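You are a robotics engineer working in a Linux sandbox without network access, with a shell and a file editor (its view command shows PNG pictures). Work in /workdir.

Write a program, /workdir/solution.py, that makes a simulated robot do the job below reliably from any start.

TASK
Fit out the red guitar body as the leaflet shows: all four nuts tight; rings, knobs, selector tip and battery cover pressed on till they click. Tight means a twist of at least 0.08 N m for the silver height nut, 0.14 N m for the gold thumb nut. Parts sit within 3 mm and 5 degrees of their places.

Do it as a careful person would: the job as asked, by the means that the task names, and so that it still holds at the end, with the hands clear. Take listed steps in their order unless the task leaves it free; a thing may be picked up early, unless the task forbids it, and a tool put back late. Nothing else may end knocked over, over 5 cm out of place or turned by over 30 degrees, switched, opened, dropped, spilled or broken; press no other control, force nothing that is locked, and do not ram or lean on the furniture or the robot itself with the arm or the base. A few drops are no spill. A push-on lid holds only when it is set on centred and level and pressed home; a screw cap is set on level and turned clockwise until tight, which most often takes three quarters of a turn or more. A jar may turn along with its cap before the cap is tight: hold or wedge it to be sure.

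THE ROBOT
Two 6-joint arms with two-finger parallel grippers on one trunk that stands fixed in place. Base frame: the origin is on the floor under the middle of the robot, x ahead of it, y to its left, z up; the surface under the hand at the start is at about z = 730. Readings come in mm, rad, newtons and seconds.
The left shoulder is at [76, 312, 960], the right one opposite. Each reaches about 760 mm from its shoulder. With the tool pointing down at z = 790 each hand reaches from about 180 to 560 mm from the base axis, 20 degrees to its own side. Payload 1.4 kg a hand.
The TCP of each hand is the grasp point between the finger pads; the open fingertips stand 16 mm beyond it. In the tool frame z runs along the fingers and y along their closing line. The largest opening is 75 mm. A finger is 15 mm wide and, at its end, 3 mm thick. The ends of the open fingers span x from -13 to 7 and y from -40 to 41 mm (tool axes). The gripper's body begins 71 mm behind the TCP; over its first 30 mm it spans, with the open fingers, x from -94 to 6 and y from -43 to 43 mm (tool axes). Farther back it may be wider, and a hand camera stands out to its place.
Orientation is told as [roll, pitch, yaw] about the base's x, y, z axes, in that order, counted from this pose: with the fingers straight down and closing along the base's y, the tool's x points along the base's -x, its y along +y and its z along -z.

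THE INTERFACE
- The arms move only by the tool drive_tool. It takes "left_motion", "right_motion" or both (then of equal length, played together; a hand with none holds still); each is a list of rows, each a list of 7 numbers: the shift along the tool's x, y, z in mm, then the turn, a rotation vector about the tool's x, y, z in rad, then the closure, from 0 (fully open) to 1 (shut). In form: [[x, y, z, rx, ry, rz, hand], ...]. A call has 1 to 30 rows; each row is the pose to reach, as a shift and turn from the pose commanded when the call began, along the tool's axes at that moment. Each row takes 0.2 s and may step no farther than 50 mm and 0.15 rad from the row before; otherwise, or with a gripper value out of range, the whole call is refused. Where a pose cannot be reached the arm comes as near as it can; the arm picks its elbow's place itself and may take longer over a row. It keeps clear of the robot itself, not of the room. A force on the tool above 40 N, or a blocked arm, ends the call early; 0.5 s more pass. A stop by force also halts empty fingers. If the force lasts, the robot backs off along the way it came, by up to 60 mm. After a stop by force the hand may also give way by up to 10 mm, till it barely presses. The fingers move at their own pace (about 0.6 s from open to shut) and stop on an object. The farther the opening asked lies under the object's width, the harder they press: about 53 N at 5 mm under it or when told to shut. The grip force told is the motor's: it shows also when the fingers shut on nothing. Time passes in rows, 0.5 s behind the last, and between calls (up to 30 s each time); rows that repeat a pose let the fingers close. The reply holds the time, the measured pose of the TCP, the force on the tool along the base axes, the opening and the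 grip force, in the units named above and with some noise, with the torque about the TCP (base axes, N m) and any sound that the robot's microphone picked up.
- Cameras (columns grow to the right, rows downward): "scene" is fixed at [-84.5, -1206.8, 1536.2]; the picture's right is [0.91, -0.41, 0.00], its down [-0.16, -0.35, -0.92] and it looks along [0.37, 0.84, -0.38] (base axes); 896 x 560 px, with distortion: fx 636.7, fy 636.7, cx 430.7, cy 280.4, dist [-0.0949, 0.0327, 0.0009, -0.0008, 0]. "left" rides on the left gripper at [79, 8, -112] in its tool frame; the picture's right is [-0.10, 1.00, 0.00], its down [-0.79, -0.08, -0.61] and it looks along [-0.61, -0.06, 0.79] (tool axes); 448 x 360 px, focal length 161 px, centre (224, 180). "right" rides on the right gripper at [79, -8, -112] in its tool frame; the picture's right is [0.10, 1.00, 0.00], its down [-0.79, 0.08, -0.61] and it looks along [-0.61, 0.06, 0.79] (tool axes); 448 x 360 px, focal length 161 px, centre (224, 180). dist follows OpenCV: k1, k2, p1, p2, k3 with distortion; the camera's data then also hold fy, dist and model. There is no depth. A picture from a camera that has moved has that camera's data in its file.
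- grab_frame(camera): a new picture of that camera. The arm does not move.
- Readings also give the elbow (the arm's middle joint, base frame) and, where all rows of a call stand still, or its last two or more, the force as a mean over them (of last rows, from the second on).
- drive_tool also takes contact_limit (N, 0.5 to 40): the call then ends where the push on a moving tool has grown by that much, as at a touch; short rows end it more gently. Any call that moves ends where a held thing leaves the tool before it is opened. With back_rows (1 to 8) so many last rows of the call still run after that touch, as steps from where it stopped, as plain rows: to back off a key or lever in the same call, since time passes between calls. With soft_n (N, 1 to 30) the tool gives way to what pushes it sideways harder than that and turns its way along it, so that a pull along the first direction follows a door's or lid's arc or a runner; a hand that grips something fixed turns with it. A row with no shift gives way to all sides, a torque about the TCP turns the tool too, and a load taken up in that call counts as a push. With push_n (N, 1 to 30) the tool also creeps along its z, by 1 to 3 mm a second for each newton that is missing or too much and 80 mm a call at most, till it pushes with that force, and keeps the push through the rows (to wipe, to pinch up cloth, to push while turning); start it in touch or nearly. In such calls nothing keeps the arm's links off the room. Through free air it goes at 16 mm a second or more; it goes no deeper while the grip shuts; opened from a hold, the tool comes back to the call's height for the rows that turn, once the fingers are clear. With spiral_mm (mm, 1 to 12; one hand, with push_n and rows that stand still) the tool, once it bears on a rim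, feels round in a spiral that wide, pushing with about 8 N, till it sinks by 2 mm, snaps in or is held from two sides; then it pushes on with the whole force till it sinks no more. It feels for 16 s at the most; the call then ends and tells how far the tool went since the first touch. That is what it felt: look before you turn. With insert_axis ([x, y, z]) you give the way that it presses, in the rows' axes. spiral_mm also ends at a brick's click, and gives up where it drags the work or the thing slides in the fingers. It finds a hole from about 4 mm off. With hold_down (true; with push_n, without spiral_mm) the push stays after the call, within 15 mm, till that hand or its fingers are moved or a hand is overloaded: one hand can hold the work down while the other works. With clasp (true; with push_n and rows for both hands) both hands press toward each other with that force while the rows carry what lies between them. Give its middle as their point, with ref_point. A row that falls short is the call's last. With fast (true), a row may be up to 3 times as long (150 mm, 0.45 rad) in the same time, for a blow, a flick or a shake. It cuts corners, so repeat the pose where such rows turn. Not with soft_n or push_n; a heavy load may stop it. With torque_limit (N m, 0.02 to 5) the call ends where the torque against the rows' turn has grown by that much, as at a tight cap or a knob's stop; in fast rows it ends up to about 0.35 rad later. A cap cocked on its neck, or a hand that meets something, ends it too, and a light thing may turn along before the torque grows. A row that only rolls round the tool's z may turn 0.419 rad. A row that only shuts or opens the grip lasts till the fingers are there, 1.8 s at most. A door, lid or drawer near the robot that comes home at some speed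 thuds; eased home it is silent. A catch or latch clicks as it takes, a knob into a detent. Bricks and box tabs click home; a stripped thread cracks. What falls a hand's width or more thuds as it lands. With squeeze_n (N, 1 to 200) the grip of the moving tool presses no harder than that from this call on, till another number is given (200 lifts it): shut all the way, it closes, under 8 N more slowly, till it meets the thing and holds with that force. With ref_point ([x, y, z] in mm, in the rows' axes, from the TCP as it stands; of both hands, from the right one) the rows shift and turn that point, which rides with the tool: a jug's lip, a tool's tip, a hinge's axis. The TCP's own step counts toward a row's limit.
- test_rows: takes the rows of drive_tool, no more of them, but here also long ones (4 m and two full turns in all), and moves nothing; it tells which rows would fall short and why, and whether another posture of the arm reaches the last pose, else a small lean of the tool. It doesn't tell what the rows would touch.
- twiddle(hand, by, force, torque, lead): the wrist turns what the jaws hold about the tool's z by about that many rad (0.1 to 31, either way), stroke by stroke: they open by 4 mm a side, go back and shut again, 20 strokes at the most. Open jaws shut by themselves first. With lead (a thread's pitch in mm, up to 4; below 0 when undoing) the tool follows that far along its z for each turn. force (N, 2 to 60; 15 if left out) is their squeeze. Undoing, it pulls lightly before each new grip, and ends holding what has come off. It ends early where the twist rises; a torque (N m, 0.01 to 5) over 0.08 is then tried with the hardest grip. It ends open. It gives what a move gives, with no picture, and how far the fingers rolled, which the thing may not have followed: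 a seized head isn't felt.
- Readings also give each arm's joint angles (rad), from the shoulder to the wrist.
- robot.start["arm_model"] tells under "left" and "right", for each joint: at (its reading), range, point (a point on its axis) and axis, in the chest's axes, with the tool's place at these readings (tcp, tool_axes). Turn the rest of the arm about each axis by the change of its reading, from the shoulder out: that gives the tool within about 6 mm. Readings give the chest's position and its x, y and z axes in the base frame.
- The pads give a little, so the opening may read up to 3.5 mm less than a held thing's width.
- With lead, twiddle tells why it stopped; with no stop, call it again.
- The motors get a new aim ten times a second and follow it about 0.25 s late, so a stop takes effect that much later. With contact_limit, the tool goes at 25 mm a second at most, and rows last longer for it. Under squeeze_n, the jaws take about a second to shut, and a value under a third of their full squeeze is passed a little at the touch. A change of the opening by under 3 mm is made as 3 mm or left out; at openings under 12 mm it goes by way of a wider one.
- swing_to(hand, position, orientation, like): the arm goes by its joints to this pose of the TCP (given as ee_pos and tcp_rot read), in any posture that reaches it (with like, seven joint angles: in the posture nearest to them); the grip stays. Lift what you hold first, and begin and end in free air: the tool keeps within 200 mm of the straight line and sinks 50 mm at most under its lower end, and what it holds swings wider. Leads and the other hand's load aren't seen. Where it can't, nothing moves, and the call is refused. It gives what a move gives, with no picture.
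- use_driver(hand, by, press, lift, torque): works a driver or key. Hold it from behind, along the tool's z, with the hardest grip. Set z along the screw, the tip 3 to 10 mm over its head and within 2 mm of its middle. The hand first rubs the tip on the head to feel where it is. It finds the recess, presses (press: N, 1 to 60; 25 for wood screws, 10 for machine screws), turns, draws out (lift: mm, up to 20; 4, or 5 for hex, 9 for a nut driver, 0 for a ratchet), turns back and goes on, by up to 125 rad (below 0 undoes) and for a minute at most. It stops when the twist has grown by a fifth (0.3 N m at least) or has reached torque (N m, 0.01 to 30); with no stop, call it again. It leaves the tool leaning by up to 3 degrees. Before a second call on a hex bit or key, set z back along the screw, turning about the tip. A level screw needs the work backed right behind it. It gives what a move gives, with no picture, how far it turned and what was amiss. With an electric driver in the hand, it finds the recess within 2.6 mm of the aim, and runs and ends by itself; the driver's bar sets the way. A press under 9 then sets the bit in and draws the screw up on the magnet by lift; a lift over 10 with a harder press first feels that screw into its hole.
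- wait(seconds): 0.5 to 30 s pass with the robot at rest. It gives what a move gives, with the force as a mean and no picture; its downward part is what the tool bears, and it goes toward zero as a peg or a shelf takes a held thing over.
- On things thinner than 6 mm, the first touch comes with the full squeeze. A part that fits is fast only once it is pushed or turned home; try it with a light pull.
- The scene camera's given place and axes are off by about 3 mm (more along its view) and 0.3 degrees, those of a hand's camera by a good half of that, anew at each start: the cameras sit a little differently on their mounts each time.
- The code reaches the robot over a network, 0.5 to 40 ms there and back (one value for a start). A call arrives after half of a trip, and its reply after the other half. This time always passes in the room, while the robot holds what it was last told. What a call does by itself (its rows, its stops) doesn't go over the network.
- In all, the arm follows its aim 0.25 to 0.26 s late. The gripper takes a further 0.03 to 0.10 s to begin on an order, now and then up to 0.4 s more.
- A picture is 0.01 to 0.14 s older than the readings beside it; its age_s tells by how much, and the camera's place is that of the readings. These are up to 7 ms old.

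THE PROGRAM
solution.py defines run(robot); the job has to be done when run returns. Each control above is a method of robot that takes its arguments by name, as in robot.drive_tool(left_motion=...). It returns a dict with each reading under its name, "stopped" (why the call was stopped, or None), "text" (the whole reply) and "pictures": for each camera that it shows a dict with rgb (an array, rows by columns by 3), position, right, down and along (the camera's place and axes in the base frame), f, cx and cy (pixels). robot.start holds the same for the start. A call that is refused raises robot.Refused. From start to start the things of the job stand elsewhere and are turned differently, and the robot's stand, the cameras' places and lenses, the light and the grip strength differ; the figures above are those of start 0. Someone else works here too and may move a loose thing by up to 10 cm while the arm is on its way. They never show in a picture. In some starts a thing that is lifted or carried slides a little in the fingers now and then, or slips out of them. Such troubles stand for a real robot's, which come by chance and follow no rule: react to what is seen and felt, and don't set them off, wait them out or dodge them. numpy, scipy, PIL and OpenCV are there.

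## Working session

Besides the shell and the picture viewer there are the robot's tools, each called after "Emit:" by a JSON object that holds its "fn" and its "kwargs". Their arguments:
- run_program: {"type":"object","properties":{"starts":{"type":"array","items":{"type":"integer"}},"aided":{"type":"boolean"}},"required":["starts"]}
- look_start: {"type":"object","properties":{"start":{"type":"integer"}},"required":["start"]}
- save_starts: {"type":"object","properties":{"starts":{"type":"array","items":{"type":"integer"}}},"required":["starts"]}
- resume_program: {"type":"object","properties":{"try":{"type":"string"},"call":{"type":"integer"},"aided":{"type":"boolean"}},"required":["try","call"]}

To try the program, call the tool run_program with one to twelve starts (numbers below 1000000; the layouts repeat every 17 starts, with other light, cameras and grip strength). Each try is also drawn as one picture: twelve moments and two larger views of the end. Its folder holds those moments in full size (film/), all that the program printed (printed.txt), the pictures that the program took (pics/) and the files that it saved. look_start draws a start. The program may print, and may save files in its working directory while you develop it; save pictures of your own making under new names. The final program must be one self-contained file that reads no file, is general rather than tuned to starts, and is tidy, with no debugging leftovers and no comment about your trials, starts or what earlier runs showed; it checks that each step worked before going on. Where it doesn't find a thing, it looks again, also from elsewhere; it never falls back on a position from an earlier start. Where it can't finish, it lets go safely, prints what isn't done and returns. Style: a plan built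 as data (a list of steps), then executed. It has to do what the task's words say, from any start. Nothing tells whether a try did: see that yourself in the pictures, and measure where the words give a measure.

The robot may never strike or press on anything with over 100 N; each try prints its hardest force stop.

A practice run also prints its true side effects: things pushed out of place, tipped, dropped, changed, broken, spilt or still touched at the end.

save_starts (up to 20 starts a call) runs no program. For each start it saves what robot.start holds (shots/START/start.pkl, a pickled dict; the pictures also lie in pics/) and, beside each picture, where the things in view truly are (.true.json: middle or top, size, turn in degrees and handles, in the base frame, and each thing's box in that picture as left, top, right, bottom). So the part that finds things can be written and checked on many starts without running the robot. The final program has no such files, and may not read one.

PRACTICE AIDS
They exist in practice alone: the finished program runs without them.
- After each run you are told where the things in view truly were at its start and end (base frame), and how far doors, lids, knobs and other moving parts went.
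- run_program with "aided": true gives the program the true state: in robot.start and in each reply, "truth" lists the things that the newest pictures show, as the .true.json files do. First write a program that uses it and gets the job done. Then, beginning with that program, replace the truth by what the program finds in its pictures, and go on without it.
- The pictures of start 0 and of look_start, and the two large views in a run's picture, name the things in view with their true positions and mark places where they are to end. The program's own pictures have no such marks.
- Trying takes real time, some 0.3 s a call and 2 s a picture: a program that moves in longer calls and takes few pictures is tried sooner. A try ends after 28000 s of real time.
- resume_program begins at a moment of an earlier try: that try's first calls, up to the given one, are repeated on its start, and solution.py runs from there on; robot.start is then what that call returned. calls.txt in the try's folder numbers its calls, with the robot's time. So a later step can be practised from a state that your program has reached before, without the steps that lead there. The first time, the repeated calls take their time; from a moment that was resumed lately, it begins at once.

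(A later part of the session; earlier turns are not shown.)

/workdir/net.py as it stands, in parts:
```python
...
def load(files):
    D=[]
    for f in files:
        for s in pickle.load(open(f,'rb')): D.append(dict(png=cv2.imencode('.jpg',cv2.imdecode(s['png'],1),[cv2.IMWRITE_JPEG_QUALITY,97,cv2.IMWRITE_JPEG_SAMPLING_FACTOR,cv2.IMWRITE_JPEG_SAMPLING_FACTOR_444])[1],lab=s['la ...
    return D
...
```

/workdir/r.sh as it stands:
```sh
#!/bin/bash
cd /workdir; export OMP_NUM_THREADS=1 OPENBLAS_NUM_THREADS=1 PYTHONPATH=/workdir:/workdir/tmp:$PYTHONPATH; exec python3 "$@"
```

```bash
cd /workdir && cut -c1-190 runs/021_start51/say.txt | grep "^    turned" | awk '$2>=5.4' | head -42
```

```text
    turned 5.54 miss [-1.   2.   2.9] w 17.5 lag [ -8.  40. -13.  33.  -4. -38.] spring 30 Tz 0.08 true [-79.7  36.9   7. ] yaw -1.0 T 0
    turned 5.83 miss [-0.4  1.   0.1] w 17.5 lag [ -7.  42. -22.  41.  -8. -43.] spring 35 Tz 0.06 true [-79.7  36.9   6. ] yaw -97.0 T 0
    turned 5.54 miss [-1.3 -0.5 -2.9] w 18.6 lag [ -8.  23.  -3.  28. -14. -42.] spring 34 Tz 0.13 true [-127.7   39.9   22. ] yaw -51.0 T 0
    turned 5.83 miss [-1.  -0.2  0.2] w 18.6 lag [ -8.  26.   2.  19. -13. -37.] spring 31 Tz 0.06 true [-127.7   39.9   22. ] yaw -145.0 T 0
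    turned 5.50 miss [0.3 0.3 0.7] w 18.2 lag [  1. -27.  26.  10.  -2. -33.] spring 22 Tz 0.09 true [-127.7  -42.1   22. ] yaw 39.0 T 0
    turned 6.00 miss [0.1 1.3 1.3] w 18.2 lag [  1. -24.  23.  11.  -5. -53.] spring 46 Tz 0.29 true [-127.7  -42.1   22. ] yaw -140.0 T 0
    turned 6.50 miss [-2.  -0.1 -0. ] w 0.0 lag [ 1. -0.  1. -1. -0. -1.] spring 0 Tz -0.01 true [-127.7  -42.1   22. ] yaw -147.0 T 0
    turned 7.00 miss [-0.6  1.4  1.4] w 0.0 lag [ 0.  0.  0. -1. -2. -5.] spring 3 Tz 0.03 true [-126.7  -42.1   22. ] yaw -148.0 T 0
    turned 7.50 miss [-0.   0.5  1.4] w 0.0 lag [ 1. -1.  1. -1. -0. -2.] spring 1 Tz 0.0 true [-126.7  -43.1   22. ] yaw -148.0 T 0
    turned 8.00 miss [-0.2 -0.9 -0.2] w 0.0 lag [ 0. -0.  1. -1. -0. -4.] spring 0 Tz -0.03 true [-126.7  -43.1   22. ] yaw 177.0 T 0
    turned 8.50 miss [-0.2  0.9 -0.3] w 0.0 lag [ 1.  0.  0. -0.  0.  1.] spring 0 Tz 0.0 true [-126.7  -43.1   22. ] yaw 178.0 T 0
    turned 9.00 miss [-0.5 -1.   1.2] w 0.0 lag [ 1.  1. -1.  1. -1. -1.] spring 0 Tz 0.01 true [-125.7  -43.1   22. ] yaw 178.0 T 0
    turned 5.50 miss [-1.  -1.1 -1.1] w 0.0 lag [ 1.  0. -0.  0.  0.  1.] spring 1 Tz 0.01 true [-123.7  -45.1   22. ] yaw 179.0 T 0
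    turned 6.00 miss [-0.1 -0.9 -1.3] w 0.0 lag [ 0.  1. -1.  1. -2. -1.] spring 0 Tz 0.0 true [-123.7  -45.1   22. ] yaw 179.0 T 0
    turned 6.50 miss [ 1.2 -1.4 -0.8] w 0.0 lag [ 1.  2. -4.  3. -2. -0.] spring 1 Tz 0.0 true [-123.7  -45.1   22. ] yaw 179.0 T 0
    turned 7.00 miss [1.2 0.7 2.3] w 0.0 lag [ 1.  0.  0. -0. -0. -0.] spring 0 Tz 0.0 true [-123.7  -45.1   22. ] yaw 179.0 T 0
    turned 7.50 miss [1.7 1.9 2.1] w 0.0 lag [ 1. -1.  1. -1. -0. -4.] spring 1 Tz -0.01 true [-123.7  -45.1   22. ] yaw 179.0 T 0
    turned 8.00 miss [ 1.  -0.2  0.1] w 0.0 lag [ 1. -0.  1. -1. -0. -1.] spring 1 Tz -0.01 true [-123.7  -45.1   22. ] yaw 179.0 T 0
    turned 5.50 miss [-0.9  1.   1.1] w 0.0 lag [ 1.  2. -3.  3.  0. -4.] spring 0 Tz 0.02 true [-123.7  -45.1   22. ] yaw 164.0 T 0
    turned 6.00 miss [ 0.2  1.  -1.1] w 0.0 lag [ 0.  0.  0. -1. -3. -3.] spring 2 Tz 0.0 true [-123.7  -45.1   22. ] yaw 165.0 T 0
    turned 6.50 miss [0.4 1.1 0.1] w 0.0 lag [ 1. -1.  1. -1. -0. -2.] spring 0 Tz -0.02 true [-123.7  -45.1   22. ] yaw 165.0 T 0
    turned 7.00 miss [-1.   0.  -0.9] w 0.0 lag [ 1.  3. -4.  2. -2. -3.] spring 0 Tz -0.01 true [-123.7  -45.1   22. ] yaw 165.0 T 0
    turned 7.50 miss [ 1.  -1.1 -1. ] w 0.0 lag [ 0.  1. -2.  2. -2. -4.] spring 0 Tz 0.0 true [-123.7  -45.1   22. ] yaw 164.0 T 0
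    turned 8.00 miss [ 0.4 -0.3 -1.1] w 0.0 lag [ 1.  0. -0. -0. -0. -1.] spring 0 Tz 0.01 true [-123.7  -45.1   22. ] yaw 164.0 T 0
    turned 8.50 miss [ 0.6 -1.7 -0.6] w 0.0 lag [ 1. -1.  3. -2. -2.  0.] spring 0 Tz -0.01 true [-123.7  -45.1   22. ] yaw 164.0 T 0
    turned 9.00 miss [0.4 0.5 3.5] w 0.0 lag [ 1.  1. -1.  1. -1.  1.] spring 1 Tz 0.02 true [-123.7  -45.1   22. ] yaw 164.0 T 0
    turned 5.50 miss [-0.   0.7 -1.1] w 0.0 lag [ 1. -1.  1.  0. -1. -1.] spring 0 Tz 0.01 true [-123.7  -45.1   22. ] yaw 164.0 T 0
    turned 6.00 miss [0.2 1.3 2. ] w 0.0 lag [ 1. -0.  0. -1. -0. -4.] spring 0 Tz 0.02 true [-123.7  -45.1   22. ] yaw 164.0 T 0
    turned 6.50 miss [-0.1 -0.1 -1.1] w 0.0 lag [ 1. -0.  1. -0.  0.  0.] spring 0 Tz -0.01 true [-123.7  -45.1   22. ] yaw 165.0 T 0
    turned 7.00 miss [-0.   0.1 -1.5] w 0.0 lag [ 1. -1.  2. -1. -0. -4.] spring 1 Tz 0.01 true [-123.7  -45.1   22. ] yaw 165.0 T 0
    turned 7.50 miss [ 0.2  1.9 -1. ] w 0.0 lag [ 1.  1. -1.  0. -1. -3.] spring 1 Tz 0.02 true [-123.7  -45.1   22. ] yaw 165.0 T 0
    turned 8.00 miss [ 1.  -0.3  2.1] w 0.0 lag [ 0.  1. -1.  2. -1. -2.] spring 2 Tz 0.03 true [-123.7  -45.1   22. ] yaw 165.0 T 0
    turned 8.50 miss [-0.1 -1.2 -0.9] w 0.0 lag [ 0. -2.  3. -3. -2.  0.] spring 5 Tz 0.01 true [-123.7  -45.1   22. ] yaw 165.0 T 0
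    turned 9.00 miss [ 1.2  0.  -1.2] w 0.0 lag [ 1. -0.  0.  0.  0.  1.] spring 1 Tz -0.03 true [-123.7  -45.1   22. ] yaw 165.0 T 0
```

```bash
cd /workdir && ls runs/021_start51 | head -20; ls runs | tail -8; cut -c1-190 runs/021_start63/say.txt | grep -E "^    turned|strokes" | awk '$2>=5.2 || /strokes/' | head -36
```

```text
calls.txt
film
film.png
log.pkl
pics
printed.txt
say.txt
solution.py
018_start48
018_start49
018_start50
019_start10
019_start9
020_start9
021_start51
021_start63
  strokes left tilt 8 turn 180
    turned 5.50 miss [-1.4 -0.8 -0.8] w 17.9 lag [  0. -18.  23.  12.  -7. -38.] spring 22 Tz 0.09 true [-79.7  36.9   7. ] yaw 144.0 T 0
    turned 6.00 miss [0.  2.5 4.3] w 17.6 lag [  2.  -8.  10.  17.  -8. -50.] spring 41 Tz 0.15 true [-79.7  36.9   6. ] yaw -35.0 T 0
    turned 6.50 miss [ 0.6 -0.3  1.5] w 0.0 lag [ 1. -0.  1. -1. -0. -1.] spring 1 Tz 0.0 true [-79.7  36.9   6. ] yaw -43.0 T 0
    turned 7.00 miss [-0.3  1.9  4.1] w 0.0 lag [ 1. -0.  1. -1. -1. -5.] spring 0 Tz 0.04 true [-79.7  36.9   6. ] yaw -43.0 T 0
    turned 7.50 miss [1.1 1.9 2.3] w 0.0 lag [-2.  1. -3.  9.  3. -1.] spring 1 Tz -0.01 true [-80.7  36.9   6. ] yaw -40.0 T 0
    turned 8.00 miss [ 1.5  0.3 -1. ] w 0.0 lag [ 0.  0. -0.  0. -2.  0.] spring 1 Tz 0.0 true [-80.7  35.9   6. ] yaw -43.0 T 0
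    turned 8.50 miss [-0.1  0.1  0.9] w 0.0 lag [ 1. -0.  0. -0.  0.  0.] spring 0 Tz -0.02 true [-81.7  35.9   6. ] yaw -43.0 T 0
    turned 9.00 miss [0.4 0.9 1.2] w 0.0 lag [ 1. -1.  2. -1.  1. -2.] spring 0 Tz -0.02 true [-81.7  35.9   6. ] yaw -37.0 T 0
  strokes left tilt 8 turn 180
    turned 5.50 miss [ 0.9 -0.2 -0.3] w 18.3 lag [  3. -20.  12.  23.  -3. -43.] spring 34 Tz 0.15 true [-81.7  35.9   6. ] yaw -43.0 T 0
    turned 6.00 miss [0.8 2.  4.6] w 0.0 lag [ 1. -0.  1. -0.  0.  1.] spring 1 Tz 0.01 true [-81.7  35.9   6. ] yaw -43.0 T 0
    turned 6.50 miss [ 0.9 -0.5  0.3] w 18.3 lag [  4. -16.  14.  22.  -5. -50.] spring 41 Tz 0.11 true [-81.7  35.9   6. ] yaw -43.0 T 0
    turned 7.00 miss [ 0.4 -2.3 -0.1] w 18.3 lag [  4. -16.  11.  26.  -1. -47.] spring 33 Tz 0.18 true [-81.7  35.9   6. ] yaw -43.0 T 0
  strokes left tilt 8 turn 180
    turned 5.50 miss [ 0.6 -0.3  2.3] w 18.3 lag [  3. -14.  23.  13.  -9. -34.] spring 25 Tz 0.09 true [-128.7   39.9   22. ] yaw -36.0 T 0
    turned 6.00 miss [-1.9 -1.2 -1.3] w 18.3 lag [  5. -17.  23.  21.  -1. -47.] spring 40 Tz 0.25 true [-128.7   39.9   22. ] yaw 144.0 T 0
    turned 6.50 miss [-0.6 -0.1 -0. ] w 0.0 lag [-0. -1.  2. -1. -0. -0.] spring 2 Tz -0.03 true [-128.7   39.9   22. ] yaw 126.0 T 0
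    turned 7.00 miss [ 0.3 -0.1  1. ] w 0.0 lag [-0.  1. -2.  3.  1. -1.] spring 0 Tz 0.01 true [-128.7   39.9   22. ] yaw 125.0 T 0
    turned 7.50 miss [ 0.4 -2.  -0.9] w 19.1 lag [  7. -16.  18.  27.  -6. -78.] spring 67 Tz 0.53 true [-128.7   39.9   22. ] yaw 66.0 T 0
    turned 8.00 miss [-0.1 -1.2  2.4] w 0.0 lag [ 1.  2. -3.  3.  1.  1.] spring 0 Tz 0.02 true [-128.7   39.9   22. ] yaw 66.0 T 0
    turned 8.50 miss [-0.2 -0.3 -0.9] w 0.0 lag [ 1. -0.  0. -0. -0. -0.] spring 0 Tz 0.03 true [-128.7   39.9   22. ] yaw 66.0 T 0
    turned 9.00 miss [-0.3  1.2  2.9] w 0.0 lag [ -0.  -0.  -0.   2.   1. -10.] spring 0 Tz 0.03 true [-129.7   39.9   22. ] yaw 66.0 T 0
  strokes left tilt 8 turn 180
  strokes left tilt 8 turn 180
    turned 5.50 miss [0.6 0.3 0.7] w 0.0 lag [ 0. -1.  2. -2. -2.  0.] spring 1 Tz 0.0 true [-128.7   39.9   22. ] yaw 66.0 T 0
    turned 6.00 miss [0.3 0.7 3.9] w 0.0 lag [ 1.  0.  0. -0.  0.  1.] spring 0 Tz 0.01 true [-128.7   39.9   22. ] yaw 66.0 T 0
    turned 6.50 miss [1.  2.1 5.1] w 0.0 lag [-0. -1.  2. -1. -3. -1.] spring 1 Tz 0.0 true [-128.7   39.9   22. ] yaw 66.0 T 0
    turned 7.00 miss [-0.1  1.3  3. ] w 0.0 lag [ 1. -1.  2. -2.  1. -3.] spring 0 Tz 0.0 true [-127.7   39.9   22. ] yaw 66.0 T 0
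    turned 7.50 miss [1.3 1.5 2.5] w 0.0 lag [-1. -1.  1. -0. -0. -1.] spring 1 Tz -0.01 true [-128.7   39.9   22. ] yaw 66.0 T 0
    turned 8.00 miss [1.2 0.2 0.1] w 0.0 lag [ 1.  1. -1.  1. -1. -4.] spring 1 Tz 0.04 true [-128.7   39.9   22. ] yaw 66.0 T 0
    turned 8.50 miss [0.  1.4 1.6] w 0.0 lag [ 1. -0.  1. -0. -0. -1.] spring 0 Tz 0.0 true [-128.7   39.9   22. ] yaw 66.0 T 0
    turned 9.00 miss [1.2 1.6 3.8] w 0.0 lag [ 2. -1.  2. -1.  0.  2.] spring 0 Tz 0.03 true [-128.7   39.9   22. ] yaw 66.0 T 0
  strokes left tilt 8 turn 180
    turned 5.50 miss [ 1.1 -0.6 -1.9] w 0.0 lag [ 1.  3. -5.  4. -1. -1.] spring 1 Tz -0.01 true [-128.7   39.9   22. ] yaw 65.0 T 0
    turned 6.00 miss [-0.8  0.4  0.3] w 0.0 lag [ 1.  2. -3.  3. -2.  1.] spring 1 Tz 0.03 true [-128.7   38.9   22. ] yaw 66.0 T 0
```

```bash
cd /workdir && cut -c1-150 runs/021_start63/say.txt | grep -v "^    turned" | grep -v "    load" | grep -v "  seen" | grep -v searching | head -190
```

```text
body [455.5  -2.2] known 17 []
tailpiece t 112 call 61 real 71 cpu 15
  left cost 2.3 tilt 0 final True miss [-0.9  0.9  0.5]
  width 17.2 of 18
  fitting at tilt 0 lift 0.0
  dab 0 aim [0. 0.] top 22.5 landed [ 0.1 -0.3 23.4] now [ 0.2 -1.9 16. ]
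  sink left 1.0 z 22.7 F [1.4, -0.7, -0.9] w 17.2
  in place 0.69 [-126.1    1.9    9. ] true [-126.7    0.9    9. ] yaw -90.0 T 0
height nut t 171 call 89 real 110 cpu 20
  left cost 3.2 tilt 0 final True miss [-0.2  1.8  0.2]
  width 18.3 of 20
  fitting at tilt 1 lift 0.0
  dab 0 aim [0. 0.] top 14.5 landed [ 0.6  0.8 14.3] now [-0.4  0.4 13.8]
  dab 1 aim [-0.2 -0.5] top 14.5 landed [ 0.1  0.4 13.9] now [ 0.3 -1.2 12.7]
  dab 2 aim [-0.2 -1. ] top 14.5 landed [ 0.3 -1.5 13.3] now [-0.5 -1.9 12.8]
  dab 3 aim [-1.2 -0.2] top 14.5 landed [ 0.2  0.4 15.8] now [-2.5 -0.1  4.4]
  sink left -1.3 z 23.9 F [2.0, -0.1, -1.1] w 18.3
  in place 0.56 [-80.1  37.1  10.9] true [-79.7  36.9  11. ] yaw -43.0 T 0
  strokes left tilt 8 turn 180
  TROUBLE the height nut did not come tight | 
  strokes left tilt 8 turn 180
height nut t 1121 call 462 real 594 cpu 36
  TROUBLE the height nut was not made out | 
  TROUBLE the height nut was not made out | 
  TROUBLE the height nut was not made out | 
  TROUBLE the height nut was not made out | 
bridge t 1384 call 565 real 725 cpu 89
  left cost 3.1 tilt 8 final True miss [-0.2 -0.1 -0.6]
  width 13.3 of 14
  fitting at tilt 7 lift 0.0
  dab 0 aim [0. 0.] top 11.5 landed [ 0.7  0.6 12.5] now [ 0.  -1.2  4.8]
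  sink left -0.3 z 27.4 F [3.7, -1.1, -0.9] w 13.3
  in place 0.69 [-80.3  -0.6  15. ] true [-81.7  -1.1  12. ] yaw -90.0 T 7
thumb nut t 1438 call 591 real 750 cpu 94
  left cost 2.3 tilt 0 final True miss [-1.3  1.   0.8]
  width 19.9 of 21
  fitting at tilt 0 lift 0.0
  dab 0 aim [2.2 3.9] top 3.2 landed [1.6 2.4 2.2] now [2.8 2.2 2. ]
  dab 1 aim [0. 0.] top 2.0 landed [-0.1  0.7  2.8] now [-1.3 -0.4 -3.1]
  sink left 0.0 z 37.9 F [-1.3, 0.5, 3.6] w 19.9
  in place 0.64 [-126.5   40.9   28. ] true [-128.7   39.9   28. ] yaw 155.0 T 0
  strokes left tilt 8 turn 180
  TROUBLE the thumb nut did not come tight | 
  strokes left tilt 8 turn 180
  TROUBLE the thumb nut was not between the fingers | 
  strokes left tilt 8 turn 180
  TROUBLE the thumb nut did not come tight | 
  strokes left tilt 8 turn 180
  TROUBLE the thumb nut did not come tight | 
thumb nut t 3032 call 1203 real 1454 cpu 113
  left cost 2.3 tilt 0 final True miss [-1.   1.6  2.3]
  width 19.9 of 21
  fitting at tilt 2 lift 0.0
  dab 0 aim [-3.2  3.2] top 3.2 landed [-3.7  2.7  3.1] now [-4.3  2.6  2.8]
  dab 1 aim [0. 0.] top 2.8 landed [-0.9 -1.2  1.9] now [-0.4 -1.4 -1.6]
  sink left 0.0 z 39.9 F [-4.5, 2.6, 2.3] w 19.5
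  in place 0.57 [-126.9  -41.7   28. ] true [-127.7  -43.1   28. ] yaw 174.0 T 0
  strokes left tilt 0 turn 180
silver pickup t 3476 call 1382 real 1690 cpu 120
  left cost 2.6 tilt 8 final True miss [-1.   0.3 -0.8]
  width 37.4 of 38
  fitting at tilt 7 lift 0.1
  dab 0 aim [0. 0.] top 14.0 landed [-1.3  0.3 15. ] now [-0.1 -1.1  8.9]
  sink left 0.3 z 17.5 F [6.5, -3.3, -0.3] w 37.4
  in place 0.78 [-29.2   0.2  -1.1] true [-31.6  -0.1  -1. ] yaw -90.0 T 0
black pickup t 3550 call 1415 real 1729 cpu 125
  left cost 8.7 tilt 0 final False miss [-0.5  1.6  0.4]
  width 37.4 of 38
  put at [ -12. -144.  -36.] tilt 1 slant 0 lift 0.0 miss [-1.5 -0.2 -0.6]
  left cost 4.4 tilt 23 final True miss [-0.4 -0.2  1.2]
  width 37.1 of 38
  fitting at tilt 22 lift 0.0
  dab 0 aim [0. 0.] top 14.0 landed [-0.5  1.6 18.4] now [ 0.4 -2.   6.4]
  sink left -0.0 z 20.3 F [1.7, -2.3, 0.1] w 37.1
  in place 0.81 [47.7 -0.4 -1.2] true [44.4 -1.1 -1. ] yaw -90.0 T 0
ring t 3655 call 1460 real 1785 cpu 139
  left cost 12.1 tilt 15 final False miss [-0.1 -0.4 -1. ]
  width 9.0 of 10
  put at [-336.  -24.  -36.] tilt 0 slant -0 lift 0.7 miss [-2.5  3.   4.2]
  TROUBLE no way was found to take the ring | 
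  TROUBLE the ring was not made out | 
  left cost 4.2 tilt 8 final True miss [-1.6 -0.4 -0.8]
  width 51.1 of 52
  fitting at tilt 7 lift 1.1
    base 0.69 [-28.7   0.3  -1.4]
    base 0.70 [-29.    0.1  -1.2]
  dab 0 aim [0. 0.] top 11.6 landed [ 0.1  0.5 13.5] now [-1.3 -2.6  5.5]
  sink left 1.4 z 18.4 F [-1.5, 0.8, -0.5] w 51.1
    press 12 z 15.2 F [1.9, -2.2, 9.8] w 51.1
    press 18 z 13.6 F [3.2, -2.1, 14.5] w 51.1
    heard: snap
    press 24 z 10.4 F [3.2, -3.9, 20.2] w 51.1
  in place 0.78 [-28.6  -0.1   4.4] true [-30.6  -1.1   4. ] yaw 90.0 T 0
ring t 3893 call 1561 real 1913 cpu 185
  left cost 6.3 tilt 23 final True miss [ 0.5  0.1 -0.4]
  width 50.7 of 52
  fitting at tilt 22 lift 0.0
    base 0.78 [47.1 -0.7 -1.6]
    base 0.79 [47.2  0.2 -1.5]
  dab 0 aim [0. 0.] top 11.6 landed [ 0.2 -0.3 10.7] now [-1.2 -2.6  2.4]
  sink left 2.9 z 19.6 F [2.8, -3.1, 0.8] w 50.7
  sink left 1.4 z 18.1 F [3.5, -2.9, 4.4] w 50.7
    press 12 z 15.8 F [-1.8, 0.5, 9.4] w 50.7
    press 18 z 13.9 F [-0.3, -1.0, 15.8] w 50.7
    press 24 z 11.7 F [-0.1, 0.4, 19.5] w 50.7
    heard: snap
    press 30 z 8.1 F [1.3, -1.9, 23.6] w 50.7
  in place 0.82 [47.6 -0.3  4.6] true [44.4 -1.1  4. ] yaw -90.0 T 0
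battery t 3964 call 1595 real 1955 cpu 190
  left cost 9.2 tilt 0 final True miss [-1.6  0.3 -1.8]
  width 25.0 of 26
  fitting at tilt 0 lift 14.7
  dab 0 aim [0. 0.] top 22.5 landed [-0.  -0.  19.8] now [-0.8 -0.3  8.3]
  sink left 0.0 z 10.8 F [-1.0, 0.4, 1.5] w 25.0
  in place 0.00 [-88.5  88.  -14. ] true [-90.7  85.9 -14. ] yaw 90.0 T 0
selector t 4048 call 1628 real 2000 cpu 205
  left cost 3.0 tilt 0 final True miss [0.7 0.4 1.8]
  width 14.4 of 15
  fitting at tilt 0 lift 0.0
  dab 0 aim [0. 0.] top 16.0 landed [-0.1 -0.4 15. ] now [-2.7  0.1  9.4]
  sink left -0.0 z 18.0 F [-0.6, 1.1, -0.7] w 14.4
  in place 0.81 [ 64.7 -79.    5.1] true [ 62.4 -79.1   5. ] yaw 64.0 T 0
control plate t 4100 call 1652 real 2027 cpu 210
  right cost 9.5 tilt 0 final False miss [-0.9  1.1 -0.1]
  width 29.2 of 30
  put at [ -12. -144.  -36.] tilt 2 slant 0 lift 0.0 miss [3.5 1.5 0.6]
  right cost 4.8 tilt 15 final True miss [ 1.3  1.  -0.2]
  width 29.2 of 30
  fitting at tilt 14 lift 3.8
  dab 0 aim [0. 0.] top 14.5 landed [ 1.7  2.1 17.7] now [1.8 1.1 7.1]
  sink left 0.3 z 18.9 F [1.7, 2.9, -1.6] w 29.2
  in place 0.67 [-96.2 -82.4   2.1] true [-97.7 -83.1   2. ] yaw -90.0 T 0
battery cover t 4210 call 1702 real 2083 cpu 221
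  right cost 10.4 tilt 0 final False miss [ 0.6 -0.4 -0.7]
  width 10.9 of 11.2
  put at [ -12. -144.  -36.] tilt 0 slant 0 lift 0.0 miss [ 4.8 -0.3 -0.5]
  left cost 3.8 tilt 7 final True miss [ 0.1  0.1 -1.1]
  width 10.9 of 11.2
  fitting at tilt 8 lift 0.0
  dab 0 aim [ 0.  -4.5] top 4.0 landed [-1.2 -3.6  3.9] now [-1.8 -6.3  1.7]
  dab 1 aim [0. 0.] top 1.7 landed [-0.6  0.1  3. ] now [-0.1  1.  -0.6]
  dab 2 aim [ 0.8 -0.2] top 1.7 landed [ 0.6 -0.8  1.5] now [-0.9  0.3 -0.7]
  sink left 0.0 z 23.2 F [-8.3, 3.3, 2.5] w 10.9
    press 12 z 20.1 F [-1.4, 0.8, 10.8] w 10.9
    heard: snap
    press 18 z 17.8 F [3.3, -1.1, 15.7] w 10.9
  in place 0.73 [-87.9  87.5   5.2] 
selector tip t 4363 call 1775 real 2173 cpu 230
  right cost 11.1 tilt 38 final False miss [-0.9 -0.3 -1.4]
  width 10.9 of 12
  put at [ 138. -114.  -36.] tilt 39 slant -14 lift 0.0 miss [ 2.3  1.3 -0.6]
  right cost 2.0 tilt 0 final True miss [ 0.5  0.6 -0.3]
  width 10.9 of 12
  fitting at tilt 0 lift 0.0
    base 0.78 [ 64.  -78.7   5.6]
    base 0.77 [ 63.9 -78.8   5.7]
  dab 0 aim [0. 0.] top 11.0 landed [ 1.8 -1.3  7.8] now [ 0.3 -2.1  3.7]
  sink left 0.5 z 33.7 F [-0.4, 1.3, -0.2] w 10.9
    press 12 z 32.4 F [0.6, 0.1, 10.5] w 10.9
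    heard: snap
    press 18 z 31.0 F [0.4, -0.7, 15.7] w 10.9
  in place 0.76 [ 65.3 -79.   24. ] true [ 63.4 -80.1  23. ] yaw -103.0 T 0
knob t 4484 call 1827 real 2253 cpu 248
  right cost 2.5 tilt 8 final True miss [1.7 4.4 7.5]
  TROUBLE the fingers did not get round the knob | 
  right cost 2.5 tilt 7 final True miss [1.8 1.2 2.8]
  width 19.1 of 21
  fitting at tilt 7 lift 0.0
    base 0.78 [-99.4 -82.9   2.2]
    base 0.78 [-98.9 -83.2   2.3]
  dab 0 aim [0. 0.] top 12.0 landed [ 1.3  0.9 13.9] now [4.5 1.6 2.6]
  sink left 2.6 z 30.6 F [-1.4, -1.8, -0.2] w 19.1
  sink left 2.0 z 30.0 F [-2.3, -2.7, 3.3] w 19.1
  sink left 1.5 z 29.4 F [-2.8, -2.1, 5.0] w 19.1
    press 12 z 28.9 F [0.4, 1.3, 9.4] w 19.1
    press 18 z 27.7 F [0.1, -0.5, 15.5] w 19.1
    heard: snap
    press 24 z 25.5 F [0.3, 0.7, 21.8] w 19.1
  in place 0.64 [-67.3 -81.7  15. ] true [-68.7 -83.1  15. ] yaw 132.0 T 0
knob t 4624 call 1885 real 2335 cpu 260
  right cost 3.1 tilt 7 final True miss [-0.5  1.   1. ]
  width 19.5 of 21
  fitting at tilt 7 lift 0.0
    base 0.69 [-96.5 -83.1   1.7]
    base 0.64 [-95.6 -83.3   1.8]
  dab 0 aim [0. 0.] top 12.0 landed [-0.9  0.5 16.4] now [-2.1 -0.5 12.4]
    base 0.66 [-95.7 -82.7   2.2]
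  dab 1 aim [ 0.5 -0.2] top 12.4 landed [ 0.7 -1.1 12.6] now [ 0.8 -1.3 12. ]
    base 0.65 [-95.8 -83.    2.2]
  dab 2 aim [0. 0.] top 12.4 landed [-2.   0.1 16.9] now [-2.1 -0.4 16.7]
```

```bash
cd /workdir && cat rl.py | head -30; grep -c -i crack runs/021_start*/say.txt; grep -h heard runs/021_start*/say.txt | sort | uniq -c; cat > tmp/u1.py <<'E'
import pickle,numpy as np
d=pickle.load(open('runs/021_start63/log.pkl','rb'))
L=[e for e in d['log'] if e['call']!='note']
last=None
for e in L:
    for t in e['reply'].get('truth') or []:
        if 'nut' in t['name']: last=t
print(str(last)[:400])
sw=[(L[i]['reply']['t']-L[i-1]['reply'].get('t',0)) for i in range(1,len(L)) if L[i]['call']=='swing_to' and 't' in L[i-1]['reply']]
print(np.round(sw[:12],1))
print(set(str(e['reply'].get('stopped'))[:90] for e in L))
E
./r.sh tmp/u1.py; tail -2 tmp/net2.log; cat tmp/label.log | cut -c1-200; cat tmp/t3.py
```

```text
"read run logs"
from lib import *
def readlog(path):
    D=pickle.load(open(path+'/log.pkl','rb'))
    return D
def picture(e):
    p=dict(next(iter(e['reply']['pictures'].values()))); p['rgb']=cv2.imdecode(p['rgb'],1); return p
def geos(d):
    G={}
    for side,old in d['geo'].items():
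        g=Geometry(d['start'],side); g.__dict__.update(old); G[side]=g
    return G
def pose_at(G,e,side): return G[side].tool(G[side].chain.inverse(read_pose(e['reply'],side)))
runs/021_start51/say.txt:0
runs/021_start63/say.txt:0
      8     heard: snap
      1     heard: thud, thud
{'name': 'gold thumb nut', 'centre': [425.0, 123.0, 800.0], 'size': [21.0, 21.0, 12.0], 'yaw': 73.0, 'tilt': 0, 'foot_top_z': [794.0, 806.0]}
[0.7 0.7 0.7 0.7 0.7 0.7 0.7 0.7 0.8 0.8 0.7 0.7]
{'stopped in row 19 (left hand): the held thing left the tool; the commanded pose is now the', 'stopped in row 24 (left hand): the held thing left the tool; the commanded pose is now the', 'stopped in row 20 (left hand): the held thing left the tool; the commanded pose is now the', 'stopped in row 22 (left hand): the held thing left the tool; the commanded pose is now the', 'stopped in row 13 (left hand): the held thing left the tool; the commanded pose is now the', 'stopped (left hand): the held thing left the tool; the commanded pose is now the measured ', 'stopped in row 16 (left hand): the held thing left the tool; the commanded pose is now the', 'stopped in row 12 (left hand): the held thing left the tool; the commanded pose is now the', 'stopped in row 11 (left hand): the held thing left the tool; the commanded pose is now the', 'stopped in row 7 (left hand): the held thing left the tool; the commanded pose is now the ', 'None', 'stopped in row 14 (left hand): the held thing left the tool; the commanded pose is now the', 'stopped in row 17 (left hand): the held thing left the tool; the commanded pose is now the', 'stopped in row 15 (left hand): the held thing left the tool; the commanded pose is now the'}
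65000 5346s loss 0.1434 up 0.172 [0.99 0.84 0.6  0.66 0.73 0.83 0.85 0.79 0.87 0.66 0.75 0.11 0.72 0.75]
70000 5773s loss 0.1359 up 0.120 [0.99 0.85 0.59 0.69 0.67 0.81 0.86 0.78 0.86 0.64 0.73 0.1  0.69 0.8 ]
021_start63 180 low 3; 021_start51 563 low 0; 
import sys; sys.path.insert(0,'/workdir')
from label4 import *
GO=[(TAILPIECE,TAIL_X,0,9,6),(HEIGHT_NUT,BRIDGE_X,-37,11,2),(HEIGHT_NUT,BRIDGE_X,37,11,2),(BRIDGE,BRIDGE_X,0,15,6),(THUMB_NUT,TAIL_X,-41,28,2),(THUMB_NUT,TAIL_X,41,28,2),(SILVER_PICKUP,-28.5,0,-1,8),(BLACK_PICKUP,47.6,0,-1,8),(RING,-28.5,0,4,2),(RING,47.6,0,4,2),(BATTERY,*BATTERY_AT,-14,16),(SELECTOR,*SELECTOR_AT,5,5),(PLATE,*PLATE_AT,2,5),(COVER,*BATTERY_AT,5,2),(TIP,*SELECTOR_AT,24,1),(KNOB,PLATE_AT[0]-27.6,PLATE_AT[1],15,1),(KNOB,PLATE_AT[0]+27.6,PLATE_AT[1],15,1)]
def layout(L):
    st=pickle.load(open(f'shots/{L}/start.pkl','rb')); rb=SimpleNamespace(start=st); hands=[Hand(rb,s) for s in ('left','right')]
    body=body_of(L)@inv(SHIFT)
    for h in hands: h.geometry.reset(body)
    seen={}; import json
    for c in ['scene','left','right']:
        for t in json.load(open(f'shots/{L}/pics/000_{c}.true.json'))['things']:
            if t['name'] in NAMES: seen[canon(POSES,key(L,t))]=t
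    parts=[Part(NAMES[t['name']],true_pose(t,L)[0]) for t in seen.values()]
    for k,T in POSES.items():
        if k[0]==L and k not in seen and sum(p.kind is NAMES[k[1]] for p in parts)<COUNT[NAMES[k[1]]]: parts.append(Part(NAMES[k[1]],frame(apply(SHIFT@inv(body_of(L)),k[2:5]),T[:3,:3])))
    for p in parts:
        if abs(p.pose[2,2])>.998: p.pose=resting(p.kind,turn_onto(p.pose[:3,2],Z*np.sign(p.pose[2,2]))@p.pose[:3,:3],np.r_[p.place[:2],-36 if p.place[2]+p.kind.bottom>-42 else -48])
    return hands,parts,body
if __name__=='__main__':
  for L in map(int,sys.argv[1:]):
    hands,parts,body=layout(L); out=[]; t=time.time(); total=0
    for kind,x,y,z,drop in GO:
        c=[p for p in parts if p.kind is kind and not p.fitted]
        if not c: out.append('(no %s)'%kind.name); continue
        p=c[0]; goal=frame([x,y,z]); txt=''; at=apply(body,p.place).round().astype(int); T0=np.degrees(angle(p.pose[:3,2],Z))
        for n in range(6):
            m=plan_move(hands,Ground([q for q in parts if q is not p]),p,goal,drop)
            if m is None: txt+=' NONE%s T%d'%(at,T0); break
            txt+=' %s%d'%(m.hand.side[0],np.degrees(angle(m.tool[:3,2],-Z))); total+=1
            if m.final: break
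            p.pose=m.target
        else: txt+=' LOOP'
        p.pose=goal; p.fitted=True
        if kind in (HEIGHT_NUT,THUMB_NUT):
            p.pose=raised(goal,-5 if kind is HEIGHT_NUT else -6); s=plan_stroke(hands,Ground([q for q in parts if q is not p]),p)
            txt+=' NOSTROKE' if s is None else ' [%s%d/%d]'%(s[0].side[0],np.degrees(angle(s[1][:3,2],-Z)),np.degrees(s[2]))
        out.append(kind.name.split()[-1][:3]+txt)
    print('L%d'%L,CEN[L],'%d moves %.0fs:'%(total,time.time()-t),';'.join(out),flush=True)
```

```bash
cd /workdir && cat label4.py | cut -c1-260; cat net.py | cut -c1-220; ls -la data | cut -c20-100
```

```text
"per-pixel labels for every picture of logged aided runs: label4.py RUN... -> data/set_RUN.pkl"
from label3 import *
SHIFT=frame([1.35,.9,0]); POSES=pickle.load(open('/workdir/data/poses.pkl','rb'))
for k in POSES:
    if k[0]==7 and 'knob' in k[1] and k[6]>80: POSES[k]=POSES[k]@frame(R=rot(np.pi*X))
def true_pose(t,L):
    "pose in the est. frame, and whether the lean's direction is known"
    T=SHIFT@pose_of(t,L); k=canon(POSES,key(L,t))
    if (t['tilt'] or 0)<4 or t['tilt']>176: return T,True
    if POSES.get(k) is not None: return frame(T[:3,3],POSES[k][:3,:3]),True
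    return T,False
HOLES=np.zeros((300,400),np.uint8)
for sh in POCKETS.values(): cv2.fillPoly(HOLES,[(sh.edges[:,:2]+[200,150]).round().astype(np.int32)],1)
def render(v,parts,unsure):
    cls=np.zeros(v.size[::-1],np.uint8); up=cls.copy(); depth=np.full(cls.shape,np.inf)
    for kind,T in parts:
        c=cast(v,kind.shape,T)
        if c is None: continue
        box,d,p=c
        for sh,S in [*v.screens[:2],(BODY,np.eye(4)),(SLAB,np.eye(4))]:
            _,e,hit=cast(v,sh,S,box)
            if sh is BODY: e=np.where(HOLES[np.clip(hit[...,1]+150,0,299).astype(int),np.clip(hit[...,0]+200,0,399).astype(int)]>0,np.inf,e)
            d=np.where(e<d-(0 if sh in FINGERS.values() else 1.5),np.inf,d)
        m=d<depth[box]; depth[box][m]=d[m]; cls[box][m]=ORDER.index(kind)+1
        cls[box][m&(cast(v,*v.screens[2],box)[1]<d)]=255
        z=abs(p[...,2])/kind.top if kind.two_sided else (p[...,2]-kind.bottom)/(kind.top-kind.bottom)
        up[box][m]=(np.clip(z,0,1)*255)[m]
    for kind,T in unsure:
        uv,d=v.project(T[:3,3]); r=np.linalg.norm(kind.corners,axis=1).max()*v.f/d*(1+.5*np.linalg.norm(uv-v.centre)/v.f)
        if d>15 and r<300 and abs(uv).max()<2000: cls[(cv2.circle(np.zeros_like(cls),tuple(uv.astype(int).tolist()),int(r+2),1,-1)>0)&(cls==0)]=255
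    return cls,up
def label(run,every=1):
    L=int(run.split('start')[1])%17; d=readlog(run); G=geos(d); out=[]; kept=[]; last={}; width={}; low=0
    pics=[e for e in d['log'] if e['call']=='grab_frame']
    for e in pics[::-1]:
        for name in NAMES:
            ts=[t for t in things(e) if t['name']==name]
            last[name]=(ts+[t for t in last.get(name,[]) if all(np.linalg.norm(np.subtract(t['centre'],u['centre']))>8 for u in ts)])[:COUNT[NAMES[name]]]
    for e in d['log']:
        for side in G:
            if 'reply' in e and side+'_width' in e['reply']: width[side]=e['reply'][side+'_width']
        if e['call']!='grab_frame' or e['args']['camera'] not in G: continue
        side=e['args']['camera']; g=G[side]; pic=picture(e); parts=[]; unsure=[]
        given=inv(read_pose(d['start'],side))@camera_pose(d['start']['pictures'][side]); q=g.chain.inverse(camera_pose(pic)@inv(given)); T=g.tool(q)
        for name,kind in NAMES.items():
            ts=[t for t in things(e) if t['name']==name]
            last[name]=(ts+[t for t in last[name] if all(np.linalg.norm(np.subtract(t['centre'],u['centre']))>8 for u in ts)])[:COUNT[kind]]
            for i,t in enumerate(last[name]):
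                P,known=true_pose(t,L)
                (parts if known and i<len(ts) else unsure).append((kind,P))
        if any(np.linalg.norm(twist_to(T,K)*[1,1,1,80,80,80])<14 for K in kept[-4:]): continue
        v=View(pic,T@g.mount,[(sh,T@l) for sh,l in hand_pieces(width.get(side,75))]); v.tool=T; own=list(v.screens)
        model=[(s,np.eye(4)) for s in (*POCKETS.values(),BOARD_EDGE)]+[(k.shape,P) for k,P in parts if P[2,3]<-15 and P[2,2]>.998]
        v.screens+=[(k.shape,P) for k,P in parts+unsure if P[2,3]>=-15]
        r=fit([v],model,np.eye(4),g.doubt(q,0)+spread(1,.002),(5,3,2)); v.screens=own
        if r.score<.42: low+=1; continue
        v.move(inv(r.pose)); kept.append(T)
        for i,(kind,P) in enumerate(parts):
            if np.linalg.norm(P[:3,3]-v.eye)<220:
                f=fit([v],kind.shape,P,spread(.5,[.02,.02,.01]),(3,2),screens=[(BODY,np.eye(4))]+[(k.shape,Q) for k,Q in parts if Q is not P and np.linalg.norm(Q[:3,3]-P[:3,3])<60])
                if f.score>.5: parts[i]=(kind,f.pose)
        cls,up=render(v,parts,unsure)
        uv=[v.project(P[:3,3])[0] for kind,P in parts if v.shows(P[None,:3,3],-3)[0]]
        out.append(dict(png=e['reply']['pictures'][side]['rgb'],lab=cv2.imencode('.png',np.dstack([cls,up,up*0]))[1],spots=np.array(uv).reshape(-1,2),parts=[(k.name,P) for k,P in parts],camera=v.pose,tool=v.tool,width=width.get(side,75),f=pic['f'],cx=pic['cx']
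    pickle.dump(out[::every],open('data/set_'+run.split('/')[-1]+'.pkl','wb')); print(run[5:],len(out),'low',low,end='; ',flush=True)
if __name__=='__main__':
    for run in sys.argv[1:]: label(run,int(os.environ.get('EVERY',1)))
"a small U-shaped net in numpy, and its training: net.py OUT steps [init] [holdout]"
import os; os.environ['OMP_NUM_THREADS']=os.environ['OPENBLAS_NUM_THREADS']='1'
import numpy as np, cv2, pickle, glob, sys, time, gc
from scipy.linalg.blas import sgemm
cv2.setNumThreads(1)
WIDTHS=(20,32,40,40); NC=14; f4=np.float32
def shapes():
    a,b,c,d=WIDTHS
    return [(9,12,a),(9,a,a), (1,4*a,b),(9,b,b),(9,b,b), (1,4*b,c),(9,c,c),(9,c,c), (1,4*c,d),(9,d,d), (1,d,c),(1,c,b),(9,b,b),(1,b,a),(9,a,a),(1,a,NC+1)]
def init(rng):
    P=[]
    for i,(k,m,n) in enumerate(shapes()):
        g=.35 if (k==9 and i>0) or i in(10,11,13,15) else 1
        P+=[(rng.standard_normal((k,m,n))*g*(2/(k*m))**.5).astype(f4),np.zeros(n,f4)]
    P[-1][0]=3; return P
def s2d(x):
    N,H,W,C=x.shape; return x.reshape(N,H//2,2,W//2,2,C).transpose(0,1,3,2,4,5).reshape(N,H//2,W//2,4*C)
def d2s(x):
    N,H,W,C=x.shape; return x.reshape(N,H,W,2,2,C//4).transpose(0,1,3,2,4,5).reshape(N,2*H,2*W,C//4)
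def pad(x):
    N,H,W,C=x.shape; o=np.zeros((N,H+2,W+2,C),f4); o[:,1:-1,1:-1]=x; return o
class Tape:
    def __init__(s,P): s.P,s.G,s.i=P,[None]*len(P),0
    def conv(s,x,relu=True):
        i=s.i; s.i+=2; W,b=s.P[i:i+2]; N,H,Wd,C=x.shape; n=W.shape[2]
        if len(W)==1:
            xf=x.reshape(-1,C); y=(xf@W[0]).reshape(N,H,Wd,n); y+=b
        else:
            xf=pad(x).reshape(-1,C); o=np.zeros((len(xf),n),f4); m=Wd+3; M=len(xf)-2*m; offs=[r*(Wd+2)+c for r in range(3) for c in range(3)]
            for k,off in enumerate(offs): sgemm(1.,W[k].T,xf[off:off+M].T,1.,o[m:m+M].T,overwrite_c=1)
            y=o.reshape(N,H+2,Wd+2,n)[:,1:-1,1:-1]+b
        if relu: np.maximum(y,0,out=y)
        def back(g):
            if relu: g=g*(y>0)
            gf=g.reshape(-1,n); s.G[i+1]=np.ones(len(gf),f4)@gf
            if len(W)==1: s.G[i]=(xf.T@gf)[None]; return (gf@W[0].T).reshape(x.shape)
            gp=pad(g).reshape(-1,n)[m:m+M]; s.G[i]=np.stack([xf[off:off+M].T@gp for off in offs])
            if i==0: return None
            dx=np.zeros_like(xf)
            for k,off in enumerate(offs): sgemm(1.,W[k].T,gp.T,1.,dx[off:off+M].T,trans_a=1,overwrite_c=1)
            return dx.reshape(N,H+2,Wd+2,C)[:,1:-1,1:-1]
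        return y,back
    def run(s,x):
        backs=[]; skips=[]; sg={}
        def res(x):
            y,b=s.conv(x); backs.append(lambda g:g+b(g)); return x+y
        for level,n in enumerate((1,2,2,1)):
            x,b=s.conv(s2d(x)); backs.append((lambda g,b=b,level=level:d2s(b(g))+sg[level-1]) if level else b)
            for _ in range(n): x=res(x)
            skips.append(x)
        for level,n in ((2,0),(1,1),(0,1)):
            y,b=s.conv(x,False); N,H,W,C=y.shape
            x=(skips[level].reshape(N,H,2,W,2,C)+y[:,:,None,:,None]).reshape(N,2*H,2*W,C)
            def up(g,b=b,level=level,sh=(N,H,2,W,2,C)):
                sg[level]=g; g=g.reshape(sh); return b(g[:,:,0,:,0]+g[:,:,0,:,1]+g[:,:,1,:,0]+g[:,:,1,:,1])
            backs.append(up)
            for _ in range(n): x=res(x)
        y,b=s.conv(x,False); backs.append(b); s.backs=backs; return y
    def backward(s,g):
        for b in s.backs[::-1]: g=b(g)
        s.backs=None; return s.G
def prep(rgb): return np.sqrt(rgb.astype(f4)/255)*4-2.4
def predict(P,rgb):
    T=Tape(P); y=T.run(prep(cv2.copyMakeBorder(rgb,0,-rgb.shape[0]%16,0,0,cv2.BORDER_REPLICATE))[None])[0,:rgb.shape[0]//2]; T.backs=None
    e=np.exp(y[...,:NC]-y[...,:NC].max(-1,keepdims=True)); return e/e.sum(-1,keepdims=True),y[...,NC]
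def load(files):
    D=[]
    for f in files:
        for s in pickle.load(open(f,'rb')): D.append(dict(png=cv2.imencode('.jpg',cv2.imdecode(s['png'],1),[cv2.IMWRITE_JPEG_QUALITY,97,cv2.IMWRITE_JPEG_SAMPLING_FACTOR,cv2.IMWRITE_JPEG_SAMPLING_FACTOR_444])[1],lab=s['la
    return D
S=80
def crops(rng,s,n):
    im=cv2.imdecode(s['png'],1); lab=cv2.imdecode(s['lab'],1); out=[]
    for _ in range(n):
        u=rng.random()
        c=s['hard'][rng.integers(len(s['hard']))]+rng.normal(0,8,2) if u<.2 and len(s['hard']) else s['spots'][rng.integers(len(s['spots']))]+rng.normal(0,14,2) if u<.8 and len(s['spots']) else rng.random(2)*[448,360]
        a=rng.uniform(0,2*np.pi) if rng.random()<.5 else rng.normal(0,.3); k=np.exp(rng.uniform(-.35,.3)); A=k*np.array([[np.cos(a),-np.sin(a)],[np.sin(a),np.cos(a)]])@(np.eye(2)+rng.normal(0,.05,(2,2)))*[rng.choice([-1,
        t=c-A@np.array([(S-1)/2]*2)
        x=cv2.warpAffine(im,np.c_[A,t],(S,S),flags=cv2.INTER_CUBIC|cv2.WARP_INVERSE_MAP,borderMode=cv2.BORDER_REPLICATE).astype(f4)/255
        y=cv2.warpAffine(lab,np.c_[2*A,t+A@[.5,.5]],(S//2,S//2),flags=cv2.INTER_NEAREST|cv2.WARP_INVERSE_MAP,borderValue=(255,0,0))
        if rng.random()<.4: x=cv2.GaussianBlur(x,(0,0),rng.uniform(.4,1.1))
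        elif rng.random()<.3: x=x+rng.uniform(0,1)*(x-cv2.GaussianBlur(x,(0,0),1))
        g=x.mean(-1,keepdims=True); x=np.clip(g+(x-g)*f4(np.exp(rng.normal(0,.12))),0,1)**f4(np.exp(rng.normal(0,.12)))*np.exp(rng.normal(0,.17)+rng.normal(0,.05,3)).astype(f4)
        x=x+rng.standard_normal(x.shape,f4)*f4(rng.uniform(0,.015))
        out.append((prep(np.clip(x,0,1)*255),y))
    return out
def score(P,D,mine=False):
    I=np.zeros(NC); U=np.zeros(NC)
    for s in D:
        p,h=predict(P,cv2.imdecode(s['png'],1)); lab=cv2.imdecode(s['lab'],1)[::2,::2,0]; c=p.argmax(-1); ok=lab<255
        gc.collect(0)
        I+=np.bincount(lab[ok&(c==lab)],minlength=NC); U+=np.bincount(lab[ok],minlength=NC)+np.bincount(c[ok&(c!=lab)],minlength=NC)
        if mine: s['hard']=np.argwhere(cv2.erode((ok&(c!=lab)).astype(np.uint8),np.ones((2,2))))[:,::-1]*2.
    return (I/np.maximum(U,1)).round(2)
if __name__=='__main__':
    out,steps=sys.argv[1],int(sys.argv[2]); rng=np.random.default_rng(); files=sorted(glob.glob('data/set_*'))
    P=pickle.load(open(sys.argv[3],'rb')) if len(sys.argv)>3 and sys.argv[3]!='-' else init(rng); held=sys.argv[4].split(',') if len(sys.argv)>4 else []
    V=load([f for f in files if any(h in f for h in held)]); D=load([f for f in files if not any(h in f for h in held)]); w=np.array([s['w'] for s in D]); w/=w.sum()
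    M=[0*p for p in P]; Q=[0*p for p in P]; t0=time.time(); run=0; pool=[]; peak=float(os.environ.get('LR',2.5e-3))
    for it in range(1,steps+1):
        if len(pool)<200:
            for i in rng.choice(len(D),40,p=w): pool+=crops(rng,D[i],6)
            pool=[pool[i] for i in rng.permutation(len(pool))]
        B,pool=pool[:16],pool[16:]; x=np.stack([b[0] for b in B]); lab=np.stack([b[1] for b in B]); c=lab[...,0]; ok=c<255; fg=ok&(c>0)
        T=Tape(P); y=T.run(x); z=y[...,:NC]; e=np.exp(z-z.max(-1,keepdims=True)); p=e/(e@np.ones(NC,f4))[...,None]
        hot=np.eye(256,NC,dtype=f4)[c]; wt=(ok+fg*.5).astype(f4)/c.size; g=np.empty_like(y); g[...,:NC]=(p-hot)*wt[...,None]
        d=y[...,NC]-lab[...,1]/f4(255); g[...,NC]=np.clip(d*8,-1,1)*fg*(1/c.size)
        run=.995*run+.005*float((-np.log((p*hot).sum(-1)+1e-6)*wt).sum()); G=T.backward(g)
        n=sum(float((a*a).sum()) for a in G)**.5; k=f4(min(1,.5/n)); lr=peak*min(it/500,1)*(.01+.99*.5*(1+np.cos(np.pi*it/steps)))
        for a,m,q,gr in zip(P,M,Q,G):
            gr=gr*k; m*=.9; m+=.1*gr; q*=.99; q+=.01*gr*gr; a*=f4(1-lr*.02); a-=f4(lr*(1-.99**it)**.5/(1-.9**it))*m/(np.sqrt(q)+1e-8)
        if it%50==0: gc.collect()
        if it%5000==0 or it in(100,1000,steps):
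            if it>=5000: score(P,[D[i] for i in rng.permutation(len(D))[:600]],True)
            print(it,'%.0fs loss %.4f up %.3f'%(time.time()-t0,run,np.abs(d[fg]).mean()),score(P,V[::2]) if V else '',flush=True); pickle.dump(P,open(out,'wb'))

 agent      4096 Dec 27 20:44 .
 agent      4096 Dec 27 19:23 ..
 agent  13850160 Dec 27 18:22 009_start0.pkl
 agent  11142610 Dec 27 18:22 010_start1.pkl
 agent   3101310 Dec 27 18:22 010_start10.pkl
 agent  10924396 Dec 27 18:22 010_start2.pkl
 agent   2928806 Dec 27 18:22 010_start3.pkl
 agent  14161824 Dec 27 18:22 010_start5.pkl
 agent   9885290 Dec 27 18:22 010_start6.pkl
 agent  14276045 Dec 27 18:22 010_start7.pkl
 agent   3072509 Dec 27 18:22 010_start8.pkl
 agent  14437423 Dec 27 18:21 017_start19.pkl
 agent  14822560 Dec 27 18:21 017_start20.pkl
 agent  13804654 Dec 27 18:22 017_start21.pkl
 agent  14767436 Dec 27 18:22 017_start25.pkl
 agent  13369003 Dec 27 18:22 017_start26.pkl
 agent  14489615 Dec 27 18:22 017_start27.pkl
 agent  15833607 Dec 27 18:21 017_start28.pkl
 agent  14735355 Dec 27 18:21 017_start29.pkl
 agent  15845653 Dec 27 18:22 017_start30.pkl
 agent  13890578 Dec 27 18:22 017_start31.pkl
 agent  14036287 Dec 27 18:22 017_start32.pkl
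 agent  13529568 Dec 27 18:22 017_start33.pkl
 agent    395642 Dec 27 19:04 net1.pkl
 agent    395642 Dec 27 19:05 net1_30k.pkl
 agent    395642 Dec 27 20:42 net2.pkl
 agent     58760 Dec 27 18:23 poses.pkl
 agent  15172611 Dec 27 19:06 set_009_start0.pkl
 agent  12507975 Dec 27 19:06 set_010_start1.pkl
 agent   3732402 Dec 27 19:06 set_010_start10.pkl
 agent  12597431 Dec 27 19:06 set_010_start2.pkl
 agent   3535169 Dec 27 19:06 set_010_start3.pkl
 agent  15332517 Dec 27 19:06 set_010_start5.pkl
 agent  11173929 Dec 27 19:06 set_010_start6.pkl
 agent  15373375 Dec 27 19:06 set_010_start7.pkl
 agent   3703057 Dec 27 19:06 set_010_start8.pkl
 agent  15847651 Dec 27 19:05 set_017_start19.pkl
 agent  16274538 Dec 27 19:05 set_017_start20.pkl
 agent  15213539 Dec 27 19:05 set_017_start21.pkl
 agent  17202529 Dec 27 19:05 set_017_start25.pkl
 agent  14666700 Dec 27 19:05 set_017_start26.pkl
 agent  15887142 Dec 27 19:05 set_017_start27.pkl
 agent  16979539 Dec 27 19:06 set_017_start28.pkl
 agent  16169837 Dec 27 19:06 set_017_start29.pkl
 agent  17287555 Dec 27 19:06 set_017_start30.pkl
 agent  15244785 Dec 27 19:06 set_017_start31.pkl
 agent  15404656 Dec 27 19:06 set_017_start32.pkl
 agent  14878472 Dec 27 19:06 set_017_start33.pkl
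 agent  12051392 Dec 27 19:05 set_018_start43.pkl
 agent  25230434 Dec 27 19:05 set_018_start46.pkl
 agent  17936688 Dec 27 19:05 set_018_start48.pkl
 agent  20447872 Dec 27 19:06 set_018_start49.pkl
 agent  15223080 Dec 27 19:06 set_018_start50.pkl
 agent 145771369 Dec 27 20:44 set_021_start51.pkl
 agent  46429305 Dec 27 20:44 set_021_start63.pkl
```

```bash
cd /workdir && cat > tmp/u2.py <<'E'
import pickle,sys,cv2,numpy as np
D=pickle.load(open(sys.argv[1],'rb')); a,b,s=map(int,sys.argv[2:5]); out=[]
for d in D[a:b:s][:12]:
    im=cv2.imdecode(d['png'],1)[...,::-1].copy(); lab=cv2.imdecode(d['lab'],1)[...,0]
    e=(cv2.morphologyEx(lab,cv2.MORPH_GRADIENT,np.ones((2,2),np.uint8))>0)
    im[e]=(0,255,0); im[e&(cv2.dilate(lab,np.ones((2,2),np.uint8))==255)]=(255,0,255)
    out.append(im[::-1,::-1][40:330,40:408])
while len(out)%4: out.append(out[0]*0)
cv2.imwrite('tmp/o.png',np.vstack([np.hstack(out[i:i+4]) for i in range(0,len(out),4)]))
E
./r.sh tmp/u2.py data/set_021_start63.pkl 34 180 12; grep -n "def load" -A3 net.py | cut -c200-500
```

```text
ACTOR_444])[1],lab=s['lab'],spots=s['spots'],hard=[],w=s.get('weight',1.)))
```

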